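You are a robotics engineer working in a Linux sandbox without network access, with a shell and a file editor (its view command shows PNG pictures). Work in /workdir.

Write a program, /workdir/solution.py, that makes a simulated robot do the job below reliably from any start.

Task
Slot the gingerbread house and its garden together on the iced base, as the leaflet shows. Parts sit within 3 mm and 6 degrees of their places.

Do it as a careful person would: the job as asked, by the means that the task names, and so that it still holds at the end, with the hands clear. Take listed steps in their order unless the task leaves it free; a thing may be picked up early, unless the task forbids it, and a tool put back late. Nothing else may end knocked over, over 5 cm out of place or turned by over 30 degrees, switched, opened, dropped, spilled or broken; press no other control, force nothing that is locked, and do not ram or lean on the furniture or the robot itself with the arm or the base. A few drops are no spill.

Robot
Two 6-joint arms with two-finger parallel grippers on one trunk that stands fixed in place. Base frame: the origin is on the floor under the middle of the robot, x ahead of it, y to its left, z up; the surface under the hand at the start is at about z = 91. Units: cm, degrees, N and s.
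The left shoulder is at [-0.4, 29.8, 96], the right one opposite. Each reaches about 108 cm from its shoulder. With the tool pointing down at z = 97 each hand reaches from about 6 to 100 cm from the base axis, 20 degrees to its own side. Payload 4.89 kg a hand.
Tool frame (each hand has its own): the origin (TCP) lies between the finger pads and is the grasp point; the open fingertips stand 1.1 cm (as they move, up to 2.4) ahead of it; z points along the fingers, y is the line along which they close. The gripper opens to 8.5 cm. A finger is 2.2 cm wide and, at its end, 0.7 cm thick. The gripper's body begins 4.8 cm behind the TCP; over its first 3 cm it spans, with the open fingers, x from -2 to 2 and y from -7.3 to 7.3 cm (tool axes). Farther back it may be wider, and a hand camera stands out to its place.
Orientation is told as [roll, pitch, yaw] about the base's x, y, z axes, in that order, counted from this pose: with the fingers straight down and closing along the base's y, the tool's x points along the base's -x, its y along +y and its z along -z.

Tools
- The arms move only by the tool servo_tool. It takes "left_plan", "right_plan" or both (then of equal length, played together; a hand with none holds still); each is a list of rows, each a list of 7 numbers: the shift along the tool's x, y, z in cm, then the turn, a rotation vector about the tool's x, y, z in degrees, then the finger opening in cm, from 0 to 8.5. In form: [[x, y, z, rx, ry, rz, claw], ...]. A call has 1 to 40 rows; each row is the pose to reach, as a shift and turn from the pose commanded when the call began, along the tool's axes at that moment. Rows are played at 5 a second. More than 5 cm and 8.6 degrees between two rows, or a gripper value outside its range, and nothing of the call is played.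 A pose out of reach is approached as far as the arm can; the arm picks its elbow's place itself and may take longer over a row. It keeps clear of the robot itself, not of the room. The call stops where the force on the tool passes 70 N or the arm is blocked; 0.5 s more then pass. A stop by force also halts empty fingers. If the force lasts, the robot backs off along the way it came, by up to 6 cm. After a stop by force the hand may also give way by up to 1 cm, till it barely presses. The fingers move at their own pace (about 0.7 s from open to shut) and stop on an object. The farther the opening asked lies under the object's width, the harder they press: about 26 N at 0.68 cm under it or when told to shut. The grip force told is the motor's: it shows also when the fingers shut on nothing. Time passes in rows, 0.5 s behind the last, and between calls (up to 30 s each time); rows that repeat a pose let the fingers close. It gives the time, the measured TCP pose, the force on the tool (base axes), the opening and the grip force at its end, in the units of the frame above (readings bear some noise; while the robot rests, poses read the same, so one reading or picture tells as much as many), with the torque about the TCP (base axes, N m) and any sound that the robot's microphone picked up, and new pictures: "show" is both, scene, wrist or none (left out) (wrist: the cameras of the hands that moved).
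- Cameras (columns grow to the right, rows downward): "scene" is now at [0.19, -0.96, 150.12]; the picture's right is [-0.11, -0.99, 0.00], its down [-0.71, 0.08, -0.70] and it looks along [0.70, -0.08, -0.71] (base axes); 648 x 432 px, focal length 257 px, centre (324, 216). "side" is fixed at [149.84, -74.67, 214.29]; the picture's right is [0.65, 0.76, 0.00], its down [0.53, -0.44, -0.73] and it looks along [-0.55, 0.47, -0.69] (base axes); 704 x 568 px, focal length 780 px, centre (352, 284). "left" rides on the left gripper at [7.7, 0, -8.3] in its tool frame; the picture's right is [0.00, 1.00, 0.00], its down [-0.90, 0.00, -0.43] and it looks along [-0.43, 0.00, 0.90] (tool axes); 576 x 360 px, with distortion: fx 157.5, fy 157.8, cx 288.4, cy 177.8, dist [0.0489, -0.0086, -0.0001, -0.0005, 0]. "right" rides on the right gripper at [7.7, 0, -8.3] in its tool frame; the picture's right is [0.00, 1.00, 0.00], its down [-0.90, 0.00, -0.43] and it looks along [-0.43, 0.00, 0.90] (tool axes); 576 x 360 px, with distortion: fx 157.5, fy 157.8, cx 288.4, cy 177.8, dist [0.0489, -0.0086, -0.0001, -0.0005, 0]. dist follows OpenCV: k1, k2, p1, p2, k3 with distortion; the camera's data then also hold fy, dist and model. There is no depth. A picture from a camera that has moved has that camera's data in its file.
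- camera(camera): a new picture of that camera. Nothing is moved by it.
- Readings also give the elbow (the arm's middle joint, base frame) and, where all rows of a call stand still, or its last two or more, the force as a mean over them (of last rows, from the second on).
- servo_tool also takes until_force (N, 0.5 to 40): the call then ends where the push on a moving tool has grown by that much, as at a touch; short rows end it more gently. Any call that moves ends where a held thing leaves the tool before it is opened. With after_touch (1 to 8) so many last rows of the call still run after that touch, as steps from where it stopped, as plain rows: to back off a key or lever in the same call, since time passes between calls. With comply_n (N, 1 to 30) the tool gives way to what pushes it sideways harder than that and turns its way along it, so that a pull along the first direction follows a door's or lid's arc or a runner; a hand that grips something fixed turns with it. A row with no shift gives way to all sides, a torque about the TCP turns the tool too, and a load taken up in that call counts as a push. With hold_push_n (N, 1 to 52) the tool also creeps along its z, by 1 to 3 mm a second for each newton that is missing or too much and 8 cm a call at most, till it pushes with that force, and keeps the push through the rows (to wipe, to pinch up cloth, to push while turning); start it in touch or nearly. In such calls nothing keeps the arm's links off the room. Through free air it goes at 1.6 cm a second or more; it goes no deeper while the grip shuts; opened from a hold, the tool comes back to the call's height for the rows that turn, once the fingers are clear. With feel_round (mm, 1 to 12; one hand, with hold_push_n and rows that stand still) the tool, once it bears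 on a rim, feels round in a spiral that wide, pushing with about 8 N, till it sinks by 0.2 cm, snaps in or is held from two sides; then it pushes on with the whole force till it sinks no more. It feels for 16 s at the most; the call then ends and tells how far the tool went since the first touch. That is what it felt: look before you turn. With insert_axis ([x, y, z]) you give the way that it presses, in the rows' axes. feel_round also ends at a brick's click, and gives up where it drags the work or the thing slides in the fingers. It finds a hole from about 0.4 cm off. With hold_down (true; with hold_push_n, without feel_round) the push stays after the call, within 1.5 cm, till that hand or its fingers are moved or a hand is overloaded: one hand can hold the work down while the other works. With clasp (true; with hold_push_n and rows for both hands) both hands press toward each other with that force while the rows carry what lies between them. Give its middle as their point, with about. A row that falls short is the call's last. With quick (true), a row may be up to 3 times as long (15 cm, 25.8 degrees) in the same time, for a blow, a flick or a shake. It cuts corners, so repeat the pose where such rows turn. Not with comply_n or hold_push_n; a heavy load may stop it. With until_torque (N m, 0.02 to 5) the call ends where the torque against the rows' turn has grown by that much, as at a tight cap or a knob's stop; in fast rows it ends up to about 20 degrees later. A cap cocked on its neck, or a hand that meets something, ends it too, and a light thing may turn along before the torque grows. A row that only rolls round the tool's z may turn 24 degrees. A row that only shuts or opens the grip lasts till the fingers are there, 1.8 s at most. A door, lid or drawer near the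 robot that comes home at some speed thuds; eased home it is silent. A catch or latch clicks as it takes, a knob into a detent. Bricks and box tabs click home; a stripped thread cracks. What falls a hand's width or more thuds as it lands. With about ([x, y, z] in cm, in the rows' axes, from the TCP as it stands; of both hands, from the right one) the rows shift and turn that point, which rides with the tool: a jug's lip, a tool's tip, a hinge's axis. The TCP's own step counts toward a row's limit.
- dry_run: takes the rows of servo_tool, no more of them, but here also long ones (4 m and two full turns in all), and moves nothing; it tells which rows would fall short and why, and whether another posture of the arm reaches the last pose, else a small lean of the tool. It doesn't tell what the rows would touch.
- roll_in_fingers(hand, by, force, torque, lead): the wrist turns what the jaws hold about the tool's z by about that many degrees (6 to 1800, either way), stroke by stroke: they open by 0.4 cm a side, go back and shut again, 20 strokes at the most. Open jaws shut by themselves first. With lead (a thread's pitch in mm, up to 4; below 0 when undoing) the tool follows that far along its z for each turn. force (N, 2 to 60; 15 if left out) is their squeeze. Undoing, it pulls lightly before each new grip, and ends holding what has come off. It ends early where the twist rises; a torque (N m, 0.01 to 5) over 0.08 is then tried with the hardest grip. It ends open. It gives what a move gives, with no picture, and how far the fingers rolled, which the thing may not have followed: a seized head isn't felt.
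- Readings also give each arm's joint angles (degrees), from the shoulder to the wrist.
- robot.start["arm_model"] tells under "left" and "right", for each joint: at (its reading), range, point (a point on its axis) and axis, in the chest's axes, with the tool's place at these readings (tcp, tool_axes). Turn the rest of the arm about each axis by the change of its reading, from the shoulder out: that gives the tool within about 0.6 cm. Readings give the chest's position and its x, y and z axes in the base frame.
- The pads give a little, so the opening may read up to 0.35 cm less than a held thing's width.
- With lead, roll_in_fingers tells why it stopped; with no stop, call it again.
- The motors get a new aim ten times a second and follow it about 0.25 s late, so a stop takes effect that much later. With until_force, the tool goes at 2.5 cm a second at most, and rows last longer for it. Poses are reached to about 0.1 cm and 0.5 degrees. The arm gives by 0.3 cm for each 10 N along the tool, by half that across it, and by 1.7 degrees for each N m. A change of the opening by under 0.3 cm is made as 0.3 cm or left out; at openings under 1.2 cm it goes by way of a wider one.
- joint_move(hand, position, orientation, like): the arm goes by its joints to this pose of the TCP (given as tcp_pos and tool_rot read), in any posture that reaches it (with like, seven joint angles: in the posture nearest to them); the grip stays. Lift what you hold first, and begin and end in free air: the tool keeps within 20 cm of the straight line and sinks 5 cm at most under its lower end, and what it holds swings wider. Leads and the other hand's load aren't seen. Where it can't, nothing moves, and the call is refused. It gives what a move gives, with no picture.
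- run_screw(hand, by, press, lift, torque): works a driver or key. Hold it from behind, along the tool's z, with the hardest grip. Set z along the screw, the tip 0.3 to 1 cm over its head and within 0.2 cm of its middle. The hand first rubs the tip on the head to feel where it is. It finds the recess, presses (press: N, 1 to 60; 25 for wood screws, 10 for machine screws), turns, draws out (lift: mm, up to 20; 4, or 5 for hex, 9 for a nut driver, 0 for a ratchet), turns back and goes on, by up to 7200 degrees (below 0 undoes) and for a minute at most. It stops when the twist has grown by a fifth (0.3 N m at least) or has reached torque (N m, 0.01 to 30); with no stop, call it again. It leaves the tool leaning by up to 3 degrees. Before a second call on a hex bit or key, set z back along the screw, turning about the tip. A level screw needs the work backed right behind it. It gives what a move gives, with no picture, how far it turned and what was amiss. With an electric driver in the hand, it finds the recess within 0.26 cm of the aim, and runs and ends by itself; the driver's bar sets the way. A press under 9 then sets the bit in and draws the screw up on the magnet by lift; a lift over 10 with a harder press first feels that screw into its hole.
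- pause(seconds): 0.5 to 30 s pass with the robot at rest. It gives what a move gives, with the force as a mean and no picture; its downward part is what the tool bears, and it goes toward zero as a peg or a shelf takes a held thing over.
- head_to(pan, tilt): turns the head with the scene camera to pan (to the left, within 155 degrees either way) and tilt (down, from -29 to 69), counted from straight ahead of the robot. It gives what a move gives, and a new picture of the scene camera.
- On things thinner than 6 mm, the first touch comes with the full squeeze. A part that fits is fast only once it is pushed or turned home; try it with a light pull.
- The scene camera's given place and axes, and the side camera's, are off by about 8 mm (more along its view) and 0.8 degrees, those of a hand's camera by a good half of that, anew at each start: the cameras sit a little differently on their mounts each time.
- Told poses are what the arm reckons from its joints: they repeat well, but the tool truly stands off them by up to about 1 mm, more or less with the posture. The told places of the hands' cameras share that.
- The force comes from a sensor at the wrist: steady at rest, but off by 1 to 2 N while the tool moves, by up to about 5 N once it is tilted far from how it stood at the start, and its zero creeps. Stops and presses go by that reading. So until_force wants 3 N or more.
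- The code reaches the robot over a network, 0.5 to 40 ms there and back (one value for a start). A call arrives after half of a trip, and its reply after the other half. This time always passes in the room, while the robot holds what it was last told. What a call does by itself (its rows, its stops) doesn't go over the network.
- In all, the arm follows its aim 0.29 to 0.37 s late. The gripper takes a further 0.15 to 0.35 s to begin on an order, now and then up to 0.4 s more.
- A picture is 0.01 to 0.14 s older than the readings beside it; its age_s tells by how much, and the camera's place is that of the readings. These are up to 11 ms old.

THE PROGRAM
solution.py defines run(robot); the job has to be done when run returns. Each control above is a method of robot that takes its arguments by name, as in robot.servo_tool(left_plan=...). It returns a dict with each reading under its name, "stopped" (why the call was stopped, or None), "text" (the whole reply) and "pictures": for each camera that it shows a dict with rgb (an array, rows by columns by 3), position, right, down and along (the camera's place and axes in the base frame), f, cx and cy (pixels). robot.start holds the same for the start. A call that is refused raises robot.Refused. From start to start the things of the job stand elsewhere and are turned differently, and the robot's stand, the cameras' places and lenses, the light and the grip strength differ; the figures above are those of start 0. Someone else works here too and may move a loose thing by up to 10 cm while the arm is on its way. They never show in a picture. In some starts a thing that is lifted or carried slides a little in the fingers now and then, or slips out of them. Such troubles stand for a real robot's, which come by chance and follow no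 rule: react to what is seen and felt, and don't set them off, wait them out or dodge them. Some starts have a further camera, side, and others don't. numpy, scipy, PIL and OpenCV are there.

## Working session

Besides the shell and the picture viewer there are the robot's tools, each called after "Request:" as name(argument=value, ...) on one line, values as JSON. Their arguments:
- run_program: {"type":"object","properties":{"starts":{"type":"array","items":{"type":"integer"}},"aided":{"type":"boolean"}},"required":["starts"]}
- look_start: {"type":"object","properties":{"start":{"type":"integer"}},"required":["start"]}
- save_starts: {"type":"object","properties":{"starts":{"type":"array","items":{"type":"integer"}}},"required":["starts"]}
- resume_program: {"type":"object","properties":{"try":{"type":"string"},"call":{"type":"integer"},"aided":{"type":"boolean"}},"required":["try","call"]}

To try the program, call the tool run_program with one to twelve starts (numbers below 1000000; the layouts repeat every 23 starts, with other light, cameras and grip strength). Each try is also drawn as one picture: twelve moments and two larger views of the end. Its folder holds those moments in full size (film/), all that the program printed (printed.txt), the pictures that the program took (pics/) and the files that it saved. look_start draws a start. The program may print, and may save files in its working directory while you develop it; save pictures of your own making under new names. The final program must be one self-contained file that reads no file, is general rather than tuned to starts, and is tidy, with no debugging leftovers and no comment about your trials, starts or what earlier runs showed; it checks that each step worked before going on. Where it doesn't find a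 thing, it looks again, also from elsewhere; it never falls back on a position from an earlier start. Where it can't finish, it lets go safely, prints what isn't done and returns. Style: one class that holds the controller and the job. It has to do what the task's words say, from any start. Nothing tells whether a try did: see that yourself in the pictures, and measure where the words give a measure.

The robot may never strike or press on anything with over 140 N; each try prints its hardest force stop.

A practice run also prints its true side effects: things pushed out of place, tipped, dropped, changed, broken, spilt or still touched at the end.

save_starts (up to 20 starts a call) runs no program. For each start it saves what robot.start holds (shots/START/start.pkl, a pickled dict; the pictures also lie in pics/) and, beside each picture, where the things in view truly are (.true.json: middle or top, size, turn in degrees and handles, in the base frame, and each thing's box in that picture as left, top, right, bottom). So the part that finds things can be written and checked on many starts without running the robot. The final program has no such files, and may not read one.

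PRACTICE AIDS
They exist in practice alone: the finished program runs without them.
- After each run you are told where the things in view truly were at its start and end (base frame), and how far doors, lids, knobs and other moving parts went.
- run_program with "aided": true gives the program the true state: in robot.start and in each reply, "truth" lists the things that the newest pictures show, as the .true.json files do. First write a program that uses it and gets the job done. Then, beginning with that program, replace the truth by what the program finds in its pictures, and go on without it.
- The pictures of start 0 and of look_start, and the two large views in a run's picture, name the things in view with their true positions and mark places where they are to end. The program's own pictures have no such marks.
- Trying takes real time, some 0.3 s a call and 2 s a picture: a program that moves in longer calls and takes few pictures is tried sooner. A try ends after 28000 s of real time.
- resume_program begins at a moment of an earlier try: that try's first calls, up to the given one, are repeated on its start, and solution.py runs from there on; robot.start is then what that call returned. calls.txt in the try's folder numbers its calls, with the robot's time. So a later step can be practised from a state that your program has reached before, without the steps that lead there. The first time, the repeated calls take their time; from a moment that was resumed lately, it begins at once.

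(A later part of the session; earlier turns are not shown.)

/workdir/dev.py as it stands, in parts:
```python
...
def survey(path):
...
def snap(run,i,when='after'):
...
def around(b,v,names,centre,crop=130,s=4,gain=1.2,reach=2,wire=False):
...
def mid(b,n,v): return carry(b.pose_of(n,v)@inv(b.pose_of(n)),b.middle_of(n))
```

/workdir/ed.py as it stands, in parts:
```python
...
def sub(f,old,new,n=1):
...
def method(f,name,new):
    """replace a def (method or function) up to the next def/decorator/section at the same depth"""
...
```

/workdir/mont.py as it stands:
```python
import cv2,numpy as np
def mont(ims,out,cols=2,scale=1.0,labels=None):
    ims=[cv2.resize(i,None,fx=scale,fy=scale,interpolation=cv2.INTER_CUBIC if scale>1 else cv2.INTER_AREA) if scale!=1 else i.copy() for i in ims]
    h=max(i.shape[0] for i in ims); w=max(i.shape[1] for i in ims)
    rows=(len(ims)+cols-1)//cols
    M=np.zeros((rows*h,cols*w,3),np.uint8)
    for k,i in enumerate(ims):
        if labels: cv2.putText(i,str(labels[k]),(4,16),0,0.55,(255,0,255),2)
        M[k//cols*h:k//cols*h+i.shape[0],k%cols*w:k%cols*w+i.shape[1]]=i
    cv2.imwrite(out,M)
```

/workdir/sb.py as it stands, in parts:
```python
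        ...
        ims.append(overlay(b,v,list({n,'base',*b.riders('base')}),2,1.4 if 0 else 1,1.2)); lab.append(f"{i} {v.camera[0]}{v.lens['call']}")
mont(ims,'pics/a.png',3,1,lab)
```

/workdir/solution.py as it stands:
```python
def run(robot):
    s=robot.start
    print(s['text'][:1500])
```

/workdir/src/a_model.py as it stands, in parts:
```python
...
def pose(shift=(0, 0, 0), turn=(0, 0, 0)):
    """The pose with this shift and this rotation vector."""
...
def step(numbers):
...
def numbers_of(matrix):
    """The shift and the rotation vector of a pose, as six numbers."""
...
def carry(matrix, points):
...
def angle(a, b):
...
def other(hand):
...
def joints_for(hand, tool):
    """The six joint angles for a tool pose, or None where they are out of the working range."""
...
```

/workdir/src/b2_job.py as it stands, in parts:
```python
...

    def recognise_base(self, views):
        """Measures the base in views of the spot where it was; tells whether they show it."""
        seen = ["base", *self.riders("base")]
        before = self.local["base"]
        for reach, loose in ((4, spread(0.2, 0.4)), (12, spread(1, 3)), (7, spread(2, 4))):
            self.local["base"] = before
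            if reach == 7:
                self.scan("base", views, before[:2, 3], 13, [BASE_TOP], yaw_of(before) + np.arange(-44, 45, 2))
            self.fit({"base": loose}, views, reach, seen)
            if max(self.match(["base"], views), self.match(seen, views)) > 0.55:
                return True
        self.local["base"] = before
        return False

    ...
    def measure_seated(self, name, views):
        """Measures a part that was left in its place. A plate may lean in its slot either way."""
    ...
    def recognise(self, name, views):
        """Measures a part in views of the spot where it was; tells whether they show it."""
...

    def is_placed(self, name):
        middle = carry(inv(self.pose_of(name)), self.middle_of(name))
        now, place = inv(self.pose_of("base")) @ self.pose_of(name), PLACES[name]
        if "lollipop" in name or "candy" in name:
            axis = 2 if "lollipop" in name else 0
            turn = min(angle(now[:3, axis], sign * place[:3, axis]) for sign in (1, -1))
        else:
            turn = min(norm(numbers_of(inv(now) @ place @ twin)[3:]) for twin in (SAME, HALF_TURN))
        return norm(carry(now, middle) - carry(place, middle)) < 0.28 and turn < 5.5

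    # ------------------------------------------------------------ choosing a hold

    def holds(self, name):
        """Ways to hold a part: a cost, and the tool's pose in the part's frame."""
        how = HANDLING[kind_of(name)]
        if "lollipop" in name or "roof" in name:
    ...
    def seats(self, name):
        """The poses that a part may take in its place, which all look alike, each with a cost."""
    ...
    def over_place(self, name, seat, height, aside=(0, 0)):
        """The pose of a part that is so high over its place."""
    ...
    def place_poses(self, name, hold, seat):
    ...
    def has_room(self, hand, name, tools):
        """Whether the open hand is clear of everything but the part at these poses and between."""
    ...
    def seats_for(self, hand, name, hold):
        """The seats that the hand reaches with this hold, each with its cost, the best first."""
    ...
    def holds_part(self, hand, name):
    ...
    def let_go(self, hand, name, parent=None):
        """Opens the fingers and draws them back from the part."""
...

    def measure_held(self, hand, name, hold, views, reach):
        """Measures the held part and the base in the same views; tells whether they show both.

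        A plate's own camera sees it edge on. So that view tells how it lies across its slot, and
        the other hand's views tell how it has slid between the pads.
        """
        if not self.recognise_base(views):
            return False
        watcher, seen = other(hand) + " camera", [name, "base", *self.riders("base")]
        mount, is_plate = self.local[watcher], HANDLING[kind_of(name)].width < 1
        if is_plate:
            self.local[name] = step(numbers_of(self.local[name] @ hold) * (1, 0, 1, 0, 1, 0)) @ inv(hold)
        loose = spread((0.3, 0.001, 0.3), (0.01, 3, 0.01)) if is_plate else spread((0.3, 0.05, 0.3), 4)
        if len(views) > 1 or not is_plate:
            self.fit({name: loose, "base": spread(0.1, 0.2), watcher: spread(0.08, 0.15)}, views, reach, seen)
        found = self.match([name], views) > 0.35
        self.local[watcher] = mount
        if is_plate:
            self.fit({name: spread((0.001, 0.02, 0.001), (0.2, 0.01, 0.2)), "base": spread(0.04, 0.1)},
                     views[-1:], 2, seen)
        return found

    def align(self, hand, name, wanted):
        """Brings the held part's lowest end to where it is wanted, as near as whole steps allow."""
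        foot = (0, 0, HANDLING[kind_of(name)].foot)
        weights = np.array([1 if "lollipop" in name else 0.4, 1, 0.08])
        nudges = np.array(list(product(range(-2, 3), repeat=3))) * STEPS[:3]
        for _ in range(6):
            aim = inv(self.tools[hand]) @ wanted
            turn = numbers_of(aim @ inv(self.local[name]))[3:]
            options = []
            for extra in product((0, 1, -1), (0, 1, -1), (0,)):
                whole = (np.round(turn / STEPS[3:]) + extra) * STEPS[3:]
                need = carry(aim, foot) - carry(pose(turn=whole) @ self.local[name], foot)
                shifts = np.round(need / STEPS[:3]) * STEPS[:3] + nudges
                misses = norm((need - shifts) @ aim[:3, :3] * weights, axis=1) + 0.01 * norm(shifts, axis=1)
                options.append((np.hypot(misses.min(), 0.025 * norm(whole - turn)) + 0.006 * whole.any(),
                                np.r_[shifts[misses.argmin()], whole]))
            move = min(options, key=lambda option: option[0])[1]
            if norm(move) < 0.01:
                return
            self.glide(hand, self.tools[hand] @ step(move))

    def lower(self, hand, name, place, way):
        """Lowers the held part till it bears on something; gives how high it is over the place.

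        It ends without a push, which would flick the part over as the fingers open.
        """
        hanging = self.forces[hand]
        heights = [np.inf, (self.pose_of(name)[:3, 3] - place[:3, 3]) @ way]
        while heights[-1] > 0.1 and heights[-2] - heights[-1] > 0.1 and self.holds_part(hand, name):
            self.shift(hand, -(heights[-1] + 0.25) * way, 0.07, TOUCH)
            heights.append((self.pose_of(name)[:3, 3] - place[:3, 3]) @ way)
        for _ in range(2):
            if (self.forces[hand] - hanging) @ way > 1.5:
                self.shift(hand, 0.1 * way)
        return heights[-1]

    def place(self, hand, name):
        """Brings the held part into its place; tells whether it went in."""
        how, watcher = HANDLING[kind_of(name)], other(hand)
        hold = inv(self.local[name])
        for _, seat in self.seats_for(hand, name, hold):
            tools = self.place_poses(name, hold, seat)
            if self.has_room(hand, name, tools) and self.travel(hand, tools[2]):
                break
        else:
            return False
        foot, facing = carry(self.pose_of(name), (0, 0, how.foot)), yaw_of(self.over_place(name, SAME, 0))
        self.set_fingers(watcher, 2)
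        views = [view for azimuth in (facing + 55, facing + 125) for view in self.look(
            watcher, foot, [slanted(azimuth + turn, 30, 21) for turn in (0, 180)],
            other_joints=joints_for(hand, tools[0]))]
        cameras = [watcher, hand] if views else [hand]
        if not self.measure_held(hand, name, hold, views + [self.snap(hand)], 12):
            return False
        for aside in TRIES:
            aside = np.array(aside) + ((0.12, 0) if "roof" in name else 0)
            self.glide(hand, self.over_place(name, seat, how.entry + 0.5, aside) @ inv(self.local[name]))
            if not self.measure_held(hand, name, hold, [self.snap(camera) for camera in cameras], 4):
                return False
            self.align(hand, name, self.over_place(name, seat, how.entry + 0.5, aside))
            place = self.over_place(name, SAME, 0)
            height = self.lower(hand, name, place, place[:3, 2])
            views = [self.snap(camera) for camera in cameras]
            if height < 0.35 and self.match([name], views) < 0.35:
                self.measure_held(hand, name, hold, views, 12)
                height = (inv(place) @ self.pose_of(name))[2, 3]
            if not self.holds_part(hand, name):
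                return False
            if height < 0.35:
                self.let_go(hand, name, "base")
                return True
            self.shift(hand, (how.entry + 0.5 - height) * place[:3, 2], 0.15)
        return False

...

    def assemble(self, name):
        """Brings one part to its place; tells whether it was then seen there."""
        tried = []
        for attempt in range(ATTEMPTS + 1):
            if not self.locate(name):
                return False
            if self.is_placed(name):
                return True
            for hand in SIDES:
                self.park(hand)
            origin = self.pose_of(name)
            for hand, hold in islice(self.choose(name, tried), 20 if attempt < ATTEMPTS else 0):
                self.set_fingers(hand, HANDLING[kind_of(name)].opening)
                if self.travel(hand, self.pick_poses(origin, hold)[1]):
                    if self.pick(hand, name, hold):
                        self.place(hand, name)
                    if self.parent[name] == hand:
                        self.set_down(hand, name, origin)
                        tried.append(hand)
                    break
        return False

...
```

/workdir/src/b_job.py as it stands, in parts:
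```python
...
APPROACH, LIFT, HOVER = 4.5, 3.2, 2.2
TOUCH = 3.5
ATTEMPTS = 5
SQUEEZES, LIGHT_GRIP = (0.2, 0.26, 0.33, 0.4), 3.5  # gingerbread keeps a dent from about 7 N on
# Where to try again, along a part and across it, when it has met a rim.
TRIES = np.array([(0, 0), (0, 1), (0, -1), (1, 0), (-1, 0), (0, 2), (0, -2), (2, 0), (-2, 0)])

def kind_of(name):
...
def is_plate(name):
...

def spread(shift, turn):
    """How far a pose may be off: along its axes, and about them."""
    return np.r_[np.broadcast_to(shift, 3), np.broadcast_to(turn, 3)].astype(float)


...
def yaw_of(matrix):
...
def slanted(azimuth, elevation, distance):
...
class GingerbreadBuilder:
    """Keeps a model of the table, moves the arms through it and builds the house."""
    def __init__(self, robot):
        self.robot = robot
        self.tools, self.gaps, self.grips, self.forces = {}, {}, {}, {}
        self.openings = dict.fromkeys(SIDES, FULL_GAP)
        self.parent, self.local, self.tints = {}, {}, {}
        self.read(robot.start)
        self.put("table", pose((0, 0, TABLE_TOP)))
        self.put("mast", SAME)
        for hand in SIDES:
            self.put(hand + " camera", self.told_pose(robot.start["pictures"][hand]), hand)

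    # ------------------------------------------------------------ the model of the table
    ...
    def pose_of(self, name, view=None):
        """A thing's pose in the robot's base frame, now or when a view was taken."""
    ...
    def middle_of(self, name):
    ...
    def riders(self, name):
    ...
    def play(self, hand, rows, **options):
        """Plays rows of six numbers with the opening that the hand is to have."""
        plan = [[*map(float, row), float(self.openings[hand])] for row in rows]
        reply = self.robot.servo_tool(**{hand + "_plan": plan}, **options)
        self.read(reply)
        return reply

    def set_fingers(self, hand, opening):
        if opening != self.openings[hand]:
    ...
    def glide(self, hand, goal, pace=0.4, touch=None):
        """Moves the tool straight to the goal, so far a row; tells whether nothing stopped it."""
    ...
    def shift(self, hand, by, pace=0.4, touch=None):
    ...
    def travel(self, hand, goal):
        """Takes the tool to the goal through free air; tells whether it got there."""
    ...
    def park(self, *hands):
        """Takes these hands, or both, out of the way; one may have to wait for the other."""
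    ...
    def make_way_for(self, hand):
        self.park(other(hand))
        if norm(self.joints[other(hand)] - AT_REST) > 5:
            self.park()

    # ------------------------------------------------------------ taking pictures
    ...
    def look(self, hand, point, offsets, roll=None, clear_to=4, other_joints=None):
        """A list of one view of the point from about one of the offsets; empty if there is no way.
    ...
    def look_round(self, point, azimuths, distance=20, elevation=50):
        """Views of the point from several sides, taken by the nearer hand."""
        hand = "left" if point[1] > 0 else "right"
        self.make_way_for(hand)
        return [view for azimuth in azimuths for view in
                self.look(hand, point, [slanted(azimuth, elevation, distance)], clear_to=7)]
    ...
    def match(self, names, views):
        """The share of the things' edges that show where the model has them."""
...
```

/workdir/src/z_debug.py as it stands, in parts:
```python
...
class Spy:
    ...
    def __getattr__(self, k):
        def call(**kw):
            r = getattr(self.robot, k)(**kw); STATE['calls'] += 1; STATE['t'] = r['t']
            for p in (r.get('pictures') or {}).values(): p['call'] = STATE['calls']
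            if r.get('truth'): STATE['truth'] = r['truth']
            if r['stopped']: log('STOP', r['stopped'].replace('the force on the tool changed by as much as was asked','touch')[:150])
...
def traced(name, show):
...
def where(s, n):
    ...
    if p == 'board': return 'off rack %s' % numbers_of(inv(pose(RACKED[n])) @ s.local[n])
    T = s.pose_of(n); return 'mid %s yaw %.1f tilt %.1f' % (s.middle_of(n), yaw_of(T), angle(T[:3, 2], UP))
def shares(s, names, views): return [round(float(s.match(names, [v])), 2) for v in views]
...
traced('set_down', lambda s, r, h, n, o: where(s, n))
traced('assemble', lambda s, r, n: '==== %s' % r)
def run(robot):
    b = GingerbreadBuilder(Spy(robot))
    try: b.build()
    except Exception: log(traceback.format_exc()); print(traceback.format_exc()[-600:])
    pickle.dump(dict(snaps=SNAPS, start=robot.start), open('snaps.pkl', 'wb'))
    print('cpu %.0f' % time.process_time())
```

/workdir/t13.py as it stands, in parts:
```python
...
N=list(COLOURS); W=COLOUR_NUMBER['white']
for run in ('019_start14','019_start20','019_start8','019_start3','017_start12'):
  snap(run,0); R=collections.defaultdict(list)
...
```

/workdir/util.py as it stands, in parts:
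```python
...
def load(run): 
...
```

```bash
cd /workdir && python3 - <<'E'
from ed import *
method('b2_job','is_placed','''
    def is_placed(self, name):
        """A plate may lean as long as the parts that are to hold it upright are still to come."""
        leans = any(name in SUPPORTS[part] and self.parent.get(part) != "base" for part in SUPPORTS)
        point = carry(inv(self.pose_of(name)), self.middle_of(name)) * (not leans)
        now, place = inv(self.pose_of("base")) @ self.pose_of(name), PLACES[name]
        if "lollipop" in name or "candy" in name:
            axis = 2 if "lollipop" in name else 0
            turn = min(angle(now[:3, axis], sign * place[:3, axis]) for sign in (1, -1))
        else:
            turn = min(norm(numbers_of(inv(now) @ place @ twin)[3:]) for twin in (SAME, HALF_TURN))
        slides = "roof" in name or "candy" in name
        return (norm(carry(now, point) - carry(place, point)) < (0.27 if slides else 0.33)
                and turn < (10 if leans else 6))
''')
method('b2_job','measure_held','''
    def measure_held(self, hand, name, hold, views, reach):
        """Measures the held part and its place in the same views; tells whether they show both.

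        A plate's own camera sees it edge on. So that view tells how it lies across its slot, and
        the other hand's views tell how it has slid between the pads.
        """
        if not self.recognise_base(views):
            return False
        for support in SUPPORTS.get(name, ()):
            self.measure_seated(support, views)
        watcher, seen = other(hand) + " camera", [name, "base", *self.riders("base")]
        mount, before = self.local[watcher], self.local[name]
        loose = spread((0.3, 0.05, 0.3), 4)
        if is_plate(name):
            self.local[name] = step(numbers_of(before @ hold) * (1, 0, 1, 0, 1, 0)) @ inv(hold)
            loose = spread((0.3, 0.001, 0.3), (0.01, 3, 0.01))
        if len(views) > 1 or not is_plate(name):
            self.fit({name: loose, "base": spread(0.1, 0.2), watcher: spread(0.08, 0.15),
                      **dict.fromkeys(SUPPORTS.get(name, ()), IN_SLOT / 2)}, views, reach, seen)
        found = self.match([name], views) > 0.35
        self.local[watcher] = mount
        if not found:
            self.local[name] = before
        elif is_plate(name):
            self.fit({name: spread((0.001, 0.02, 0.001), (0.2, 0.01, 0.2)), "base": spread(0.04, 0.1)},
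                     views[-1:], 2, seen)
        return found

    def watch(self, hand, name, hold, goal):
        """Has the other hand look at the held part; tells whether that showed how it is held."""
        watcher = other(hand)
        foot = carry(self.pose_of(name), (0, 0, HANDLING[kind_of(name)].foot))
        facing = yaw_of(self.over_place(name, SAME, 0))
        self.set_fingers(watcher, 2)
        for azimuths, elevation in (((55, 125), 30), ((30, 150), 45)):
            views = [view for azimuth in azimuths for view in self.look(
                watcher, foot, [slanted(facing + azimuth + turn, elevation, 21) for turn in (0, 180)],
                other_joints=joints_for(hand, goal))]
            if self.measure_held(hand, name, hold, views + [self.snap(hand)], 12):
                return [watcher, hand] if views else [hand]
        return []

    def way_in(self, name, seat, aside):
        """The poses that a part passes on its way in, from just over its place on.

        Where the plates under it lean, it catches one after the other and draws them upright.
        """
        top, catch = HANDLING[kind_of(name)].entry + 0.5, CATCH.get(kind_of(name))
        leans = [(0, 0)] * (catch is None)
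        for support in SUPPORTS.get(name, ()):
            _, normal, _, origin = (inv(PLACES[name]) @ self.local[support])[:3].T
            crossing = (inv(PLACES[name]) @ PLACES[support])[0, 3]
            leans.append((normal @ (origin - catch * UP) / normal[0] - crossing, crossing))
        leans.sort(key=lambda lean: -abs(lean[0]))
        (first, crossing), (last, _) = leans[0], leans[-1]
        if abs(first - last) > 0.15:
            dip = 4.5 * np.sign(crossing)
            stages = [(first, top, dip), (first, catch - 0.15, dip), (last, catch - 0.15, dip),
                      (last, catch - 0.6, 0), (0, catch - 0.7, 0)]
        elif abs(first) > 0.08:
            stages = [((first + last) / 2, top, 0), ((first + last) / 2, catch - 0.6, 0),
                      (0, catch - 0.7, 0)]
        else:
            stages = [(0, top, 0)]
        return [self.over_place(name, pose(turn=(0, dip, 0)) @ seat, height, aside + (along, 0))
                for along, height, dip in stages]
''')
sub('b2_job','''"""Has the other hand look at the held part; tells whether that showed how it is held."""''','''"""Has the other hand look at the held part; gives the hands that see it, if any do."""''')
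sub('b2_job','''            aim = inv(self.tools[hand]) @ wanted
            turn = numbers_of(aim @ inv(self.local[name]))[3:]
''','''            aim = inv(self.tools[hand]) @ wanted
            turn = numbers_of(aim @ inv(self.local[name]))[3:]
            if norm(turn) < 0.6 and norm((carry(inv(aim) @ self.local[name], foot) - foot) * weights) < 0.02:
                return
''')
sub('b2_job','-(heights[-1] + 0.25) * way','-(heights[-1] + 0.15) * way')
method('b2_job','place','''
    def place(self, hand, name):
        """Brings the held part into its place; tells whether it went in."""
        hold, top = inv(self.local[name]), HANDLING[kind_of(name)].entry + 0.5
        for _, seat in self.seats_for(hand, name, hold):
            tools = self.place_poses(name, hold, seat)
            if self.has_room(hand, name, tools) and self.travel(hand, tools[2]):
                break
        else:
            return False
        cameras = self.watch(hand, name, hold, tools[0])
        for aside in tries(name) if cameras else ():
            self.glide(hand, self.over_place(name, seat, top, aside) @ inv(self.local[name]))
            views = [self.snap(camera) for camera in cameras]
            if not any(self.measure_held(hand, name, hold, views, reach) for reach in (4, 12)):
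                return False
            start, *stages = self.way_in(name, seat, aside)
            self.align(hand, name, start)
            for stage in stages:
                if not self.glide(hand, stage @ inv(self.local[name]), 0.07, TOUCH):
                    break
            place = self.over_place(name, SAME, 0)
            height = self.lower(hand, name, place, place[:3, 2])
            if height < SEATED:
                views = [self.snap(camera) for camera in cameras]
                if self.match([name], views) < 0.35:
                    self.measure_held(hand, name, hold, views, 12)
                    height = (inv(place) @ self.pose_of(name))[2, 3]
            if not self.holds_part(hand, name):
                return False
            if height < SEATED:
                self.let_go(hand, name, "base")
                return True
            self.shift(hand, (top - height) * place[:3, 2], 0.15)
        return False
''')
sub('b2_job','''        self.park(other(hand))
        for place in''','''        self.make_way_for(hand)
        for place in''')
sub('b2_job','''        for aside in TRIES:
            if not self.holds_part(hand, name):
                break
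            self.align(hand, name, pose(LIFT * UP) @ place @ pose((*aside, 0)))
            height = self.lower(hand, name, place, UP)
            if height < 0.5 or aside == TRIES[-1]:
                break
            self.shift(hand, (LIFT - height) * UP, 0.15)
''','''        height = LIFT
        for aside in TRIES * (0.15, 0.07):
            if height < 0.5 or not self.holds_part(hand, name):
                break
            self.shift(hand, (LIFT - height) * UP, 0.15)
            self.align(hand, name, pose(LIFT * UP) @ place @ pose((*aside, 0)))
            height = self.lower(hand, name, place, UP)
''')
sub('b2_job','''            for hand in SIDES:
                self.park(hand)
            origin''','''            self.park()
            origin''')
method('b2_job','build','''
    def inspect(self):
        """Looks at the finished work, sets right what it can, and gives the parts that are off."""
        facing = yaw_of(self.pose_of("base"))
        views = self.look_round(self.middle_of("base") + 5 * UP, facing + np.arange(20, 360, 72), 27, 45)
        doubtful = [name for name in PLACES if not (self.recognise(name, views) and self.is_placed(name))]
        return [name for name in doubtful
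                if not self.assemble(name, ATTEMPTS if kind_of(name) in UNCOVERED else 0)]

    def build(self):
        left = list(PLACES)
        if self.survey():
            while left and self.assemble(left[0], ATTEMPTS):
                left.pop(0)
            left = left or self.inspect()
        self.park()
        print("Not done: " + ", ".join(left) if left else "The house and its garden are complete.")
''')
sub('b2_job','def assemble(self, name):','def assemble(self, name, attempts):')
sub('b2_job','range(ATTEMPTS + 1)','range(attempts + 1)')
sub('b2_job','attempt < ATTEMPTS','attempt < attempts')
sub('b_job','''(2, 0), (-2, 0)])''','''(2, 0), (-2, 0),
                  (1, 1), (-1, -1), (1, -1), (-1, 1)])''')
sub('b_job','''TOUCH = 3.5
''','''TOUCH, SEATED = 3.5, 0.35
''')
sub('b_job','''def spread(shift, turn):''','''def tries(name):
    """Where to aim a part, beside its place, one try after another."""
    if kind_of(name) in CATCH:
        return TRIES[:, ::-1] * (0.15, 0.1)
    if "roof" in name:
        return TRIES * (0.1, 0.05) + (0.12, 0)  # it slides down to the gables' lips by itself
    return TRIES * (0.14 if is_plate(name) else 0.06, 0.055)


def spread(shift, turn):''')
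sub('b_job','''        reply = self.robot.servo_tool(**{hand + "_plan": plan}, **options)
''','''        try:
            reply = self.robot.servo_tool(**{hand + "_plan": plan}, **options)
        except self.robot.Refused as refusal:
            return {"stopped": str(refusal)}
''')
sub('z_debug',"traced('assemble', lambda s, r, n: '==== %s' % r)","""traced('way_in', lambda s, r, n, seat, aside: '%d stages aside %s %s' % (len(r), aside, [where(s, x) for x in SUPPORTS[n]]) if n in SUPPORTS else None)
traced('assemble', lambda s, r, n, k: '==== %s' % r)
traced('inspect', lambda s, r: '%s' % r)
STATES = {}; RESUME = None
_assemble = GingerbreadBuilder.assemble
def assemble(self, name, attempts):
    STATES.setdefault(name, (STATE['calls'], dict(self.local), dict(self.parent), dict(self.tints), dict(self.openings)))
    pickle.dump(STATES, open('states.pkl', 'wb'))
    return _assemble(self, name, attempts)
GingerbreadBuilder.assemble = assemble
def resumed(robot):
    name, (calls, local, parent, tints, openings) = pickle.loads(RESUME)
    r = robot.servo_tool(left_plan=[[0] * 6 + [openings['left']]], right_plan=[[0] * 6 + [openings['right']]], show='wrist')
    spy = Spy(robot); spy.start = r; STATE['calls'] = calls + 1
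    b = GingerbreadBuilder(spy); b.local, b.parent, b.tints, b.openings = local, parent, tints, openings
    b.survey = lambda: True; todo = list(PLACES)[list(PLACES).index(name):]; inner = b.assemble
    b.assemble = lambda n, k: inner(n, k) if n in todo or len(STATES) >= len(todo) else True
    return b""")
sub('z_debug',"    b = GingerbreadBuilder(Spy(robot))\n","    b = resumed(robot) if RESUME else GingerbreadBuilder(Spy(robot))\n")
sub('z_debug',"dict(snaps=SNAPS, start=robot.start)","dict(snaps=SNAPS, start=b.robot.start)")
sub('z_debug',"            r = getattr(self.robot, k)(**kw); STATE","            try: r = getattr(self.robot, k)(**kw)\n            except self.Refused as e: log('REFUSED', e); raise\n            STATE")
sub('z_debug',"            if r.get('truth')","            if 'out of reach' in r['text']: log('SHORT', r['text'].split('out of reach')[1][:130].replace('\\n', ' '))\n            if r.get('truth')")
E
cat > mkr <<'E'
#!/usr/bin/env python3
# mkr RUN "part name": build solution.py that resumes at that part; prints the call number
import sys,pickle,os,glob
os.system('/workdir/mk')
S=pickle.load(open(glob.glob(f'/workdir/runs/{sys.argv[1]}')[0]+'/states.pkl','rb'))[sys.argv[2]]
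open('/workdir/solution.py','a').write('RESUME = %r\n'%pickle.dumps((sys.argv[2],S))); print('call',S[0])
E
chmod +x mkr; ./mk && cat > t14.py <<'E'
from dev import *
for run,ids in (('019_start14',(98,100,102,104)),('019_start20',(94,96,98)),('019_start8',(87,100,77,79))):
  for i in ids:
    b,V,S=snap(run,i,'before'); hand,n=S['args']; b.put('mast',SAME); hold=inv(b.local[n]); t=time.time()
    r=b.measure_held(hand,n,hold,V,12 if len(V)>2 else 4)
    seat=min((s for _,s in b.seats(n)),key=lambda s:norm(b.over_place(n,s,0)-b.pose_of(n)))
    print(run,i,n,r,numbers_of(b.local[n]@hold),[round(b.match([n],[v]),2) for v in V],[round(b.match(['base'],[v]),2) for v in V],'tilt %.1f'%angle(b.pose_of('base')[:3,2],UP),
      [numbers_of(inv(b.over_place(n,SAME,0))@p)[[0,2]].round(2).tolist() for p in b.way_in(n,seat,np.zeros(2))],'%.1fs'%(time.time()-t))
E
python3 t14.py
```

```text
019_start14 98 pointed tree half 2 True [ 0.05  0.   -0.23 -0.02  0.05  0.01] [np.float64(0.59), np.float64(0.45), np.float64(0.77)] [np.float64(0.86), np.float64(0.77), np.float64(0.95)] tilt 0.4 [[0.52, 8.0], [0.52, 3.2], [0.0, 3.1]] 6.1s
019_start14 100 pointed tree half 2 True [ 0.07  0.    0.16 -0.   -0.46 -0.  ] [np.float64(0.38), np.float64(0.9)] [np.float64(0.66), np.float64(0.98)] tilt 0.4 [[0.49, 8.0], [0.49, 3.2], [0.0, 3.1]] 3.2s
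019_start14 102 pointed tree half 2 True [-0.03  0.   -0.   -0.01  0.5   0.  ] [np.float64(0.25), np.float64(0.88)] [np.float64(0.75), np.float64(0.98)] tilt 0.5 [[0.51, 8.0], [0.51, 3.2], [0.0, 3.1]] 3.3s
019_start14 104 pointed tree half 2 True [-0.01  0.    0.01 -0.02  0.13  0.01] [np.float64(0.25), np.float64(0.94)] [np.float64(0.45), np.float64(1.0)] tilt 0.5 [[0.51, 8.0], [0.51, 3.2], [0.0, 3.1]] 3.3s
019_start20 94 pointed tree half 2 True [ 0.11  0.   -0.05 -0.07 -0.13  0.05] [np.float64(0.63), np.float64(0.57), np.float64(0.67)] [np.float64(0.95), np.float64(0.5), np.float64(0.88)] tilt 4.2 [[-0.31, 8.0], [-0.31, 3.2], [0.0, 3.1]] 6.3s
019_start20 96 pointed tree half 2 True [ 0.01 -0.    0.09 -0.01  0.06  0.01] [np.float64(0.59), np.float64(0.71)] [np.float64(0.19), np.float64(0.86)] tilt 4.1 [[-0.33, 8.0], [-0.33, 3.2], [-0.0, 3.1]] 3.8s
019_start20 98 pointed tree half 2 True [-0.07 -0.   -0.01  0.01  1.28 -0.  ] [np.float64(0.57), np.float64(0.58)] [np.float64(0.35), np.float64(0.86)] tilt 4.1 [[-0.49, 8.0], [-0.49, 3.2], [-0.0, 3.1]] 3.8s
019_start8 87 lower tree half 2 True [-0.06 -0.    0.07  0.02 -0.02 -0.01] [np.float64(0.38), np.float64(0.74)] [np.float64(0.32), np.float64(0.94)] tilt 0.2 [[0.0, 1.7]] 2.2s
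019_start8 100 pointed tree half 1 True [-0.11  0.    0.33 -0.01  1.7   0.  ] [np.float64(0.64), np.float64(0.79), np.float64(0.59)] [np.float64(1.0), np.float64(0.8), np.float64(0.07)] tilt 0.7 [[0.12, 8.0], [0.12, 3.2], [-0.0, 3.1]] 5.0s
019_start8 77 lower tree half 1 True [-0.06  0.    0.1  -0.03 -0.06  0.01] [np.float64(0.65), np.float64(0.71)] [np.float64(0.82), np.float64(0.96)] tilt 0.3 [[-0.0, 1.7]] 1.3s
019_start8 79 lower tree half 1 True [ 0.03  0.   -0.03 -0.03 -0.12  0.02] [np.float64(0.62), np.float64(0.8)] [np.float64(0.88), np.float64(1.0)] tilt 0.1 [[-0.0, 1.7]] 1.3s
```

```bash
cd /workdir && cat > t15.py <<'E'
from dev import *
ims=[];lab=[]
for run,i,ks in (('019_start14',102,(0,)),('019_start20',96,(0,)),('019_start8',100,(2,)),('019_start8',87,(0,))):
    b,V,S=snap(run,i,'before'); hand,n=S['args']; b.put('mast',SAME); hold=inv(b.local[n])
    r=b.measure_held(hand,n,hold,V,12 if len(V)>2 else 4)
    for k in ks:
        v=V[k]; ims.append(around(b,v,[n,'base',*b.riders('base')],mid(b,n,v)-(0,0,5),200,4)); lab.append(f'{run} {i}')
mont(ims,'pics/a.png',2,1,lab)
E
python3 t15.py
```

```text
(no output)
```

View /workdir/pics/a.png

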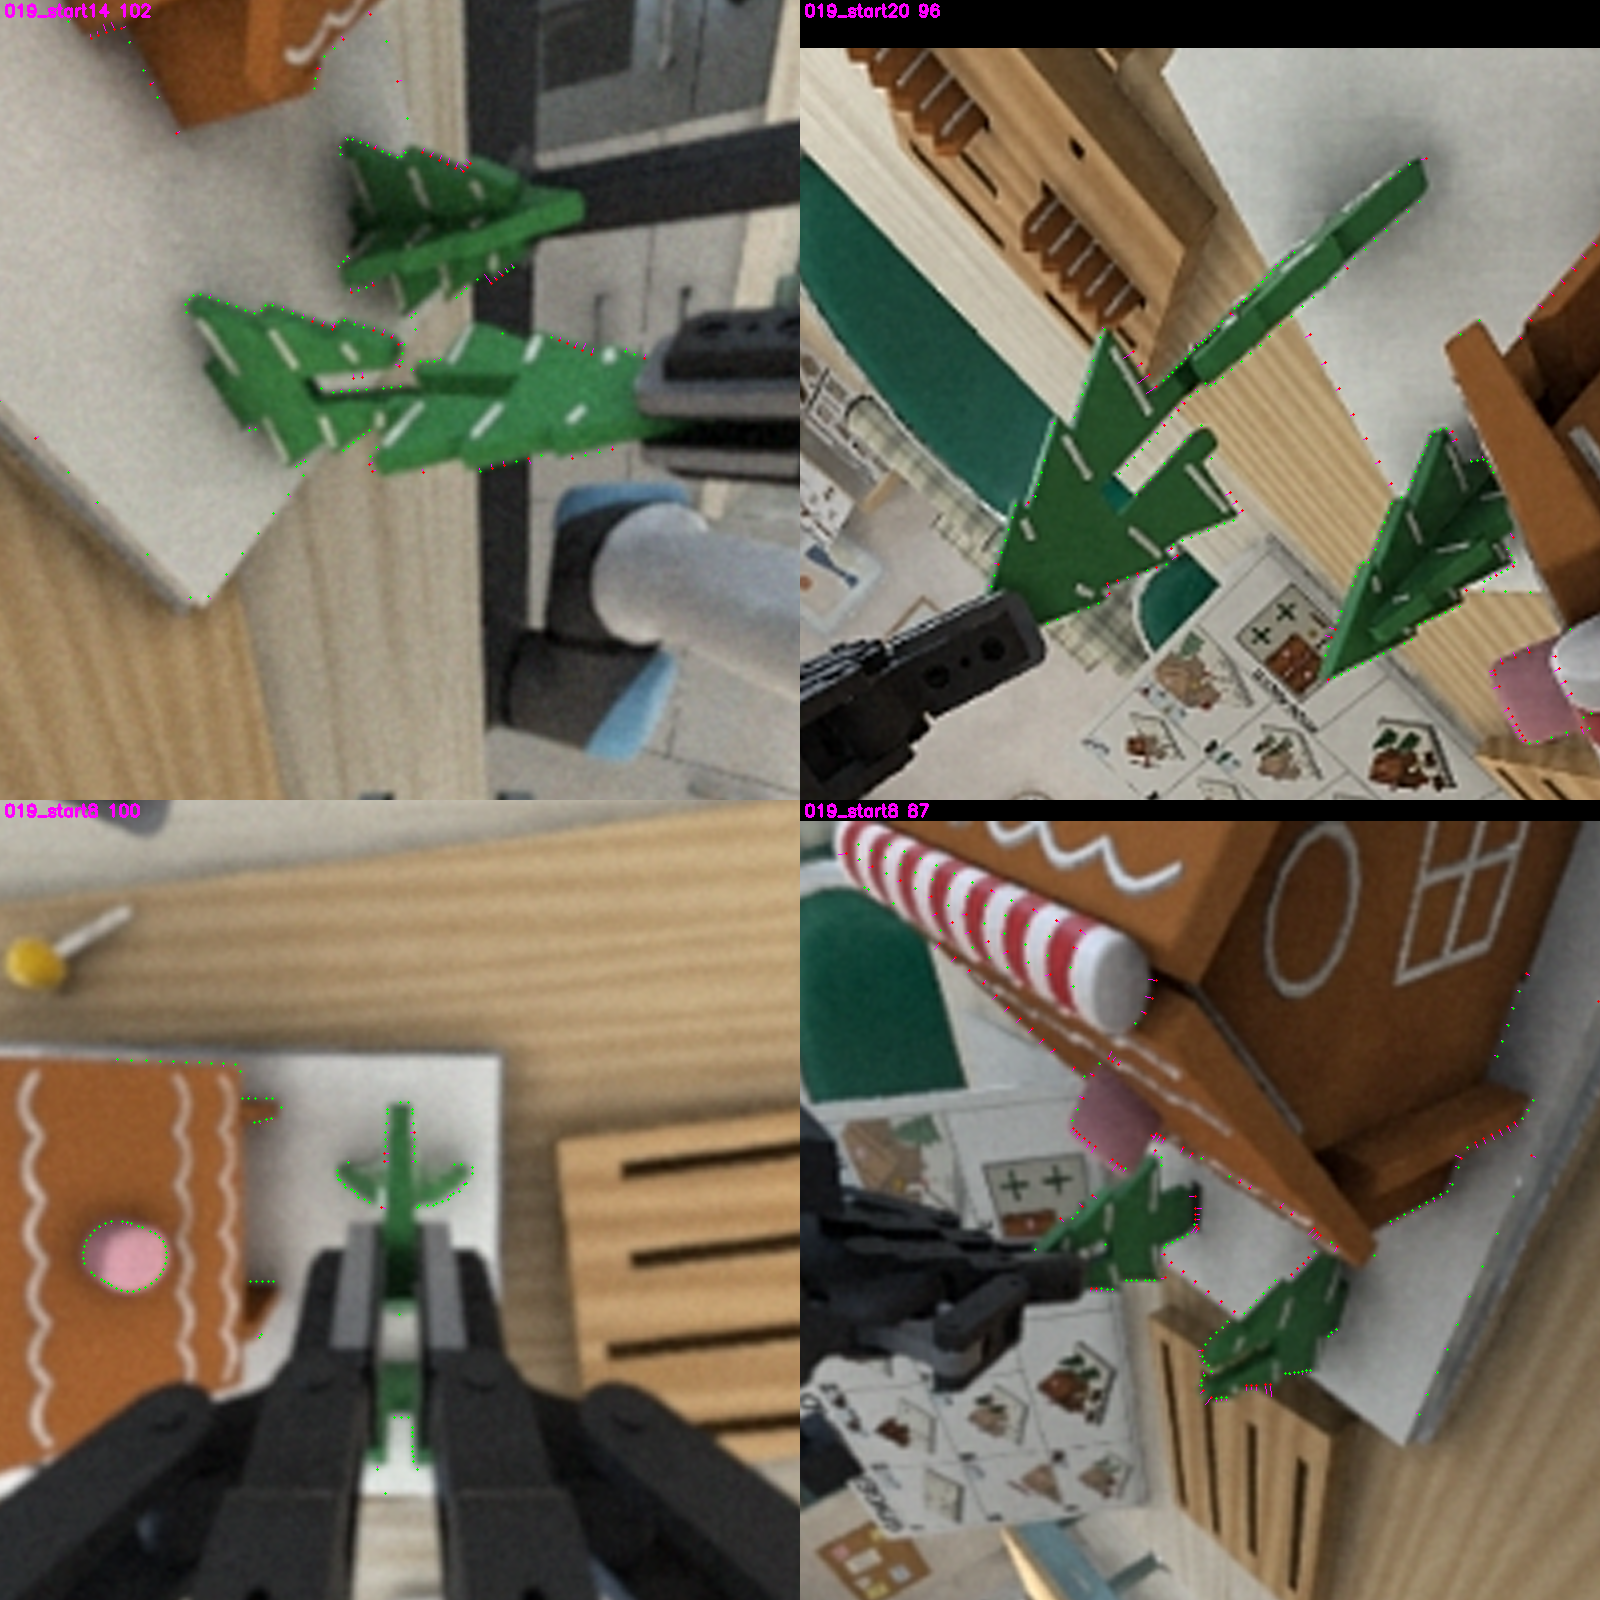

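```bash
cd /workdir && python3 - <<'E'
from ed import *
sub('b2_job','''    def recognise_base(self, views):''','''    def landmarks(self):
        """The base, and the parts that sit on it with little play."""
        return ["base", *filter(is_plate, self.riders("base"))]

    def recognise_base(self, views):''')
sub('b2_job','''        seen = ["base", *self.riders("base")]
        before''','''        before''')
sub('b2_job','''            self.fit({"base": loose}, views, reach, seen)
            if max(self.match(["base"], views), self.match(seen, views)) > 0.55:''','''            self.fit({"base": loose}, views, reach, self.landmarks())
            if self.match(["base"], views) > 0.55 or self.match(self.landmarks(), views) > 0.55:''')
sub('b2_job','''[name, "base", *self.riders("base")]''','''[name, *self.landmarks()]''')
E
./mk; python3 t14.py | sed 's/np.float64//g'
```

```text
019_start14 98 pointed tree half 2 True [ 0.08  0.   -0.23 -0.02 -0.09  0.01] [(0.56), (0.49), (0.75)] [(0.85), (0.76), (0.97)] tilt 0.1 [[0.5, 8.0], [0.5, 3.2], [0.0, 3.1]] 4.6s
019_start14 100 pointed tree half 2 True [ 0.1  -0.    0.13  0.   -0.52 -0.  ] [(0.46), (0.88)] [(0.75), (0.98)] tilt 0.2 [[0.49, 8.0], [0.49, 3.2], [0.0, 3.1]] 2.3s
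019_start14 102 pointed tree half 2 True [-0.01  0.   -0.03 -0.    0.42  0.  ] [(0.32), (0.88)] [(0.85), (0.99)] tilt 0.1 [[0.52, 8.0], [0.52, 3.2], [0.0, 3.1]] 2.3s
019_start14 104 pointed tree half 2 True [-0.01  0.   -0.   -0.01  0.09  0.01] [(0.25), (0.91)] [(0.48), (0.99)] tilt 0.2 [[0.52, 8.0], [0.52, 3.2], [-0.0, 3.1]] 2.3s
019_start20 94 pointed tree half 2 True [ 0.09  0.01 -0.08 -0.07 -0.1   0.05] [(0.75), (0.62), (0.64)] [(0.95), (0.58), (0.86)] tilt 4.1 [[-0.34, 8.0], [-0.34, 3.2], [0.0, 3.1]] 4.4s
019_start20 96 pointed tree half 2 True [-0.   -0.    0.08 -0.02  0.02  0.01] [(0.55), (0.65)] [(0.26), (0.87)] tilt 4.0 [[-0.34, 8.0], [-0.34, 3.2], [0.0, 3.1]] 2.5s
019_start20 98 pointed tree half 2 True [-0.08 -0.   -0.02  0.01  1.26 -0.01] [(0.52), (0.58)] [(0.17), (0.85)] tilt 4.0 [[-0.51, 8.0], [-0.51, 3.2], [0.0, 3.1]] 2.5s
019_start8 87 lower tree half 2 True [-0.07 -0.    0.09  0.01 -0.22 -0.01] [(0.36), (0.6)] [(0.33), (1.0)] tilt 0.1 [[0.0, 1.7]] 1.5s
019_start8 100 pointed tree half 1 True [-0.1   0.    0.32 -0.01  1.88  0.  ] [(0.66), (0.75), (0.58)] [(0.95), (0.8), (0.07)] tilt 0.3 [[0.11, 8.0], [0.11, 3.2], [-0.0, 3.1]] 3.6s
019_start8 77 lower tree half 1 True [-0.05  0.    0.1  -0.03 -0.12  0.01] [(0.68), (0.71)] [(0.82), (0.96)] tilt 0.2 [[0.0, 1.7]] 0.9s
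019_start8 79 lower tree half 1 True [ 0.04  0.   -0.03 -0.03 -0.13  0.02] [(0.66), (0.81)] [(0.82), (0.98)] tilt 0.2 [[0.0, 1.7]] 0.9s
```

Request:
run_program(starts=[3,8,14,20])

```text
start 3: the program ran to its end; ended at 2662 s after 757 calls; force stops 0; side effects: none; picture: runs/024_start3/film.png
truly, at the start (base frame, cm): iced base middle [44.4, 17.0, 93.2], turned 113.0 degrees; window gable middle [82.6, 37.8, 99.1], turned -99.0 degrees; door gable middle [78.1, 38.5, 99.1], turned -99.0 degrees; gingerbread wall middle [73.7, 39.1, 95.5], turned -99.0 degrees; gingerbread roof middle [57.2, 46.8, 93.5], turned 141.0 degrees; gingerbread wall middle [69.2, 39.8, 95.5], turned -99.0 degrees; gingerbread roof middle [44.0, -11.9, 93.5], turned -127.0 degrees; candy stick middle [57.7, -14.1, 93.6], turned -9.0 degrees; lower tree half middle [71.7, -11.1, 96.9], turned -99.0 degrees; lower tree half middle [70.2, -21.0, 96.9], turned -99.0 degrees; pointed tree half middle [75.9, -11.7, 97.4], turned -99.0 degrees; pointed tree half middle [74.4, -21.6, 97.4], turned -99.0 degrees; gingerbread fence middle [67.6, -10.5, 94.8], turned -99.0 degrees; gingerbread fence middle [66.1, -20.4, 94.8], turned -99.0 degrees; red lollipop middle [68.5, 8.3, 93.0], turned 156.0 degrees; yellow lollipop middle [73.9, -1.2, 93.0], turned -123.0 degrees
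truly, at the end (base frame, cm): iced base middle [44.3, 17.0, 93.2], turned 113.0 degrees; window gable middle [37.8, 9.6, 99.5], turned 113.0 degrees; door gable middle [46.1, 13.1, 99.9], turned 113.0 degrees; gingerbread wall middle [40.2, 16.0, 97.1], turned -157.0 degrees; gingerbread roof middle [40.0, 15.5, 103.5], turned 110.0 degrees; gingerbread wall middle [44.0, 6.7, 97.4], turned -158.0 degrees; gingerbread roof middle [43.3, 7.2, 103.8], turned -65.0 degrees; candy stick middle [41.5, 11.4, 107.0], turned -67.0 degrees; lower tree half middle [35.0, 23.6, 97.0], turned 113.0 degrees; lower tree half middle [44.5, 27.5, 97.5], turned 113.0 degrees; pointed tree half middle [35.0, 23.7, 98.7], turned -157.0 degrees; pointed tree half middle [44.5, 27.5, 99.2], turned -157.0 degrees; gingerbread fence middle [56.5, 11.3, 96.2], turned 113.0 degrees; gingerbread fence middle [52.2, 21.6, 95.9], turned 113.0 degrees; red lollipop middle [52.2, 11.5, 96.8], turned -83.0 degrees; yellow lollipop middle [49.2, 18.8, 96.6], turned -98.0 degrees
The house and its garden are complete.
cpu 288

start 8: the program ran to its end; ended at 2896 s after 912 calls; force stops 0; side effects: none; picture: runs/024_start8/film.png
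truly, at the start (base frame, cm): iced base middle [64.7, 15.5, 93.4], turned 87.0 degrees; window gable middle [73.2, 43.6, 99.1], turned -85.0 degrees; door gable middle [68.7, 43.2, 99.1], turned -85.0 degrees; gingerbread wall middle [64.2, 42.8, 95.5], turned -85.0 degrees; gingerbread roof middle [52.9, 40.3, 93.5], turned 7.0 degrees; gingerbread wall middle [59.7, 42.5, 95.5], turned -85.0 degrees; gingerbread roof middle [42.1, -3.6, 93.0], turned -154.0 degrees; candy stick middle [60.8, -12.6, 93.6], turned 5.0 degrees; lower tree half middle [73.8, -6.6, 96.9], turned -85.0 degrees; lower tree half middle [74.6, -16.5, 96.9], turned -85.0 degrees; pointed tree half middle [77.9, -6.2, 97.4], turned -85.0 degrees; pointed tree half middle [78.7, -16.2, 97.4], turned -85.0 degrees; gingerbread fence middle [69.6, -6.9, 94.8], turned -85.0 degrees; gingerbread fence middle [70.4, -16.9, 94.8], turned -85.0 degrees; red lollipop middle [78.5, -24.5, 94.2], turned 119.0 degrees; yellow lollipop middle [48.1, 9.6, 93.0], turned 32.0 degrees
truly, at the end (base frame, cm): iced base middle [64.7, 15.5, 93.4], turned 87.0 degrees; window gable middle [56.0, 11.5, 100.0], turned 87.0 degrees; door gable middle [65.0, 11.0, 100.0], turned 87.0 degrees; gingerbread wall middle [60.8, 16.2, 97.6], turned 177.0 degrees; gingerbread roof middle [60.7, 15.7, 104.0], turned -93.0 degrees; gingerbread wall middle [60.2, 6.3, 97.6], turned 177.0 degrees; gingerbread roof middle [60.1, 6.8, 104.0], turned -93.0 degrees; candy stick middle [60.5, 11.2, 107.3], turned -93.0 degrees; lower tree half middle [59.8, 25.3, 97.8], turned 87.0 degrees; lower tree half middle [69.8, 24.7, 97.8], turned 87.0 degrees; pointed tree half middle [59.8, 25.2, 99.5], turned 177.0 degrees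; pointed tree half middle [69.9, 24.7, 99.5], turned -3.0 degrees; gingerbread fence middle [69.6, -6.9, 94.8], turned -85.0 degrees; gingerbread fence middle [70.4, -16.9, 94.8], turned -85.0 degrees; red lollipop middle [69.8, 6.7, 96.6], turned -178.0 degrees; yellow lollipop middle [36.9, 4.1, 91.8], turned 150.0 degrees
Not done: yellow lollipop, fence 1, fence 2
cpu 280

start 14: the program ran to its end; ended at 2474 s after 742 calls; force stops 0; side effects: none; picture: runs/024_start14/film.png
truly, at the start (base frame, cm): iced base middle [43.4, -0.6, 93.4], turned 119.0 degrees; window gable middle [73.3, 26.2, 99.1], turned -91.0 degrees; door gable middle [68.8, 26.4, 99.1], turned -91.0 degrees; gingerbread wall middle [64.3, 26.5, 95.5], turned -91.0 degrees; gingerbread roof middle [39.2, 29.3, 93.1], turned -109.0 degrees; gingerbread wall middle [59.8, 26.6, 95.5], turned -91.0 degrees; gingerbread roof middle [40.7, -30.2, 93.4], turned 105.0 degrees; candy stick middle [55.1, -28.3, 93.6], turned -1.0 degrees; lower tree half middle [68.6, -23.7, 96.9], turned -91.0 degrees; lower tree half middle [68.4, -33.7, 96.9], turned -91.0 degrees; pointed tree half middle [72.8, -23.8, 97.4], turned -91.0 degrees; pointed tree half middle [72.5, -33.7, 97.4], turned -92.0 degrees; gingerbread fence middle [64.4, -23.6, 94.8], turned -91.0 degrees; gingerbread fence middle [64.2, -33.6, 94.8], turned -91.0 degrees; red lollipop middle [75.3, -36.4, 93.8], turned 88.0 degrees; yellow lollipop middle [72.2, -4.9, 93.0], turned 129.0 degrees
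truly, at the end (base frame, cm): iced base middle [43.4, -0.6, 93.4], turned 119.0 degrees; window gable middle [38.2, -8.7, 100.0], turned 119.0 degrees; door gable middle [46.0, -4.4, 100.0], turned 119.0 degrees; gingerbread wall middle [39.7, -2.2, 97.6], turned -151.0 degrees; gingerbread roof middle [40.0, -2.6, 104.0], turned 119.0 degrees; gingerbread wall middle [44.5, -10.9, 97.6], turned -151.0 degrees; gingerbread roof middle [44.4, -10.4, 104.0], turned 119.0 degrees; candy stick middle [42.2, -6.5, 107.3], turned -61.0 degrees; lower tree half middle [34.1, 5.0, 97.8], turned 119.0 degrees; lower tree half middle [42.8, 9.8, 97.8], turned 119.0 degrees; pointed tree half middle [34.1, 5.0, 99.5], turned -151.0 degrees; pointed tree half middle [42.8, 9.8, 99.5], turned -151.0 degrees; gingerbread fence middle [56.4, -5.0, 95.7], turned 118.0 degrees; gingerbread fence middle [50.9, 4.8, 95.7], turned 119.0 degrees; red lollipop middle [52.3, -5.4, 96.6], turned 121.0 degrees; yellow lollipop middle [48.5, 1.5, 96.6], turned -80.0 degrees
truly, parts that move: island top drawer slides from 0 (shut) to 418 (open) mm: 0 at the start, 0 to 0 on the way, 0 at the end
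The house and its garden are complete.
cpu 265

start 20: the program ran to its end; ended at 2966 s after 1029 calls; force stops 0; side effects: none; picture: runs/024_start20/film.png
truly, at the start (base frame, cm): iced base middle [52.0, 19.3, 93.4], turned -15.0 degrees; window gable middle [81.4, 53.2, 99.1], turned -89.0 degrees; door gable middle [76.9, 53.1, 99.1], turned -89.0 degrees; gingerbread wall middle [72.4, 53.0, 95.5], turned -89.0 degrees; gingerbread roof middle [47.5, 48.7, 93.1], turned 134.0 degrees; gingerbread wall middle [67.9, 52.9, 95.5], turned -89.0 degrees; gingerbread roof middle [48.5, -6.2, 93.1], turned 61.0 degrees; candy stick middle [65.9, -2.2, 93.6], turned 1.0 degrees; lower tree half middle [79.2, 3.1, 96.9], turned -89.0 degrees; lower tree half middle [79.4, -6.9, 96.9], turned -89.0 degrees; pointed tree half middle [83.4, 3.2, 97.4], turned -89.0 degrees; pointed tree half middle [83.6, -6.8, 97.4], turned -89.0 degrees; gingerbread fence middle [75.0, 3.0, 94.8], turned -89.0 degrees; gingerbread fence middle [75.2, -7.0, 94.8], turned -89.0 degrees; red lollipop middle [69.4, -15.3, 94.2], turned 82.0 degrees; yellow lollipop middle [78.4, -14.5, 92.5], turned -112.0 degrees
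truly, at the end (base frame, cm): iced base middle [51.7, 19.3, 93.4], turned -15.0 degrees; window gable middle [49.0, 28.6, 99.9], turned -15.0 degrees; door gable middle [46.8, 20.0, 99.7], turned -15.0 degrees; gingerbread wall middle [52.8, 23.0, 97.7], turned 76.0 degrees; gingerbread roof middle [51.9, 23.1, 104.0], turned -13.0 degrees; gingerbread wall middle [43.2, 25.6, 97.0], turned 76.0 degrees; gingerbread roof middle [43.3, 25.4, 103.4], turned -16.0 degrees; candy stick middle [47.3, 23.9, 107.0], turned 166.0 degrees; lower tree half middle [61.9, 22.2, 98.5], turned -15.0 degrees; lower tree half middle [59.4, 12.6, 98.3], turned -15.0 degrees; pointed tree half middle [61.7, 22.3, 100.2], turned 75.0 degrees; pointed tree half middle [59.2, 12.6, 100.0], turned -105.0 degrees; gingerbread fence middle [75.0, 3.0, 94.8], turned -89.0 degrees; gingerbread fence middle [75.2, -7.0, 94.8], turned -89.0 degrees; red lollipop middle [41.7, 16.1, 95.9], turned -85.0 degrees; yellow lollipop middle [78.3, -14.4, 92.5], turned -111.0 degrees
Not done: red lollipop, yellow lollipop, fence 1, fence 2
cpu 267
```

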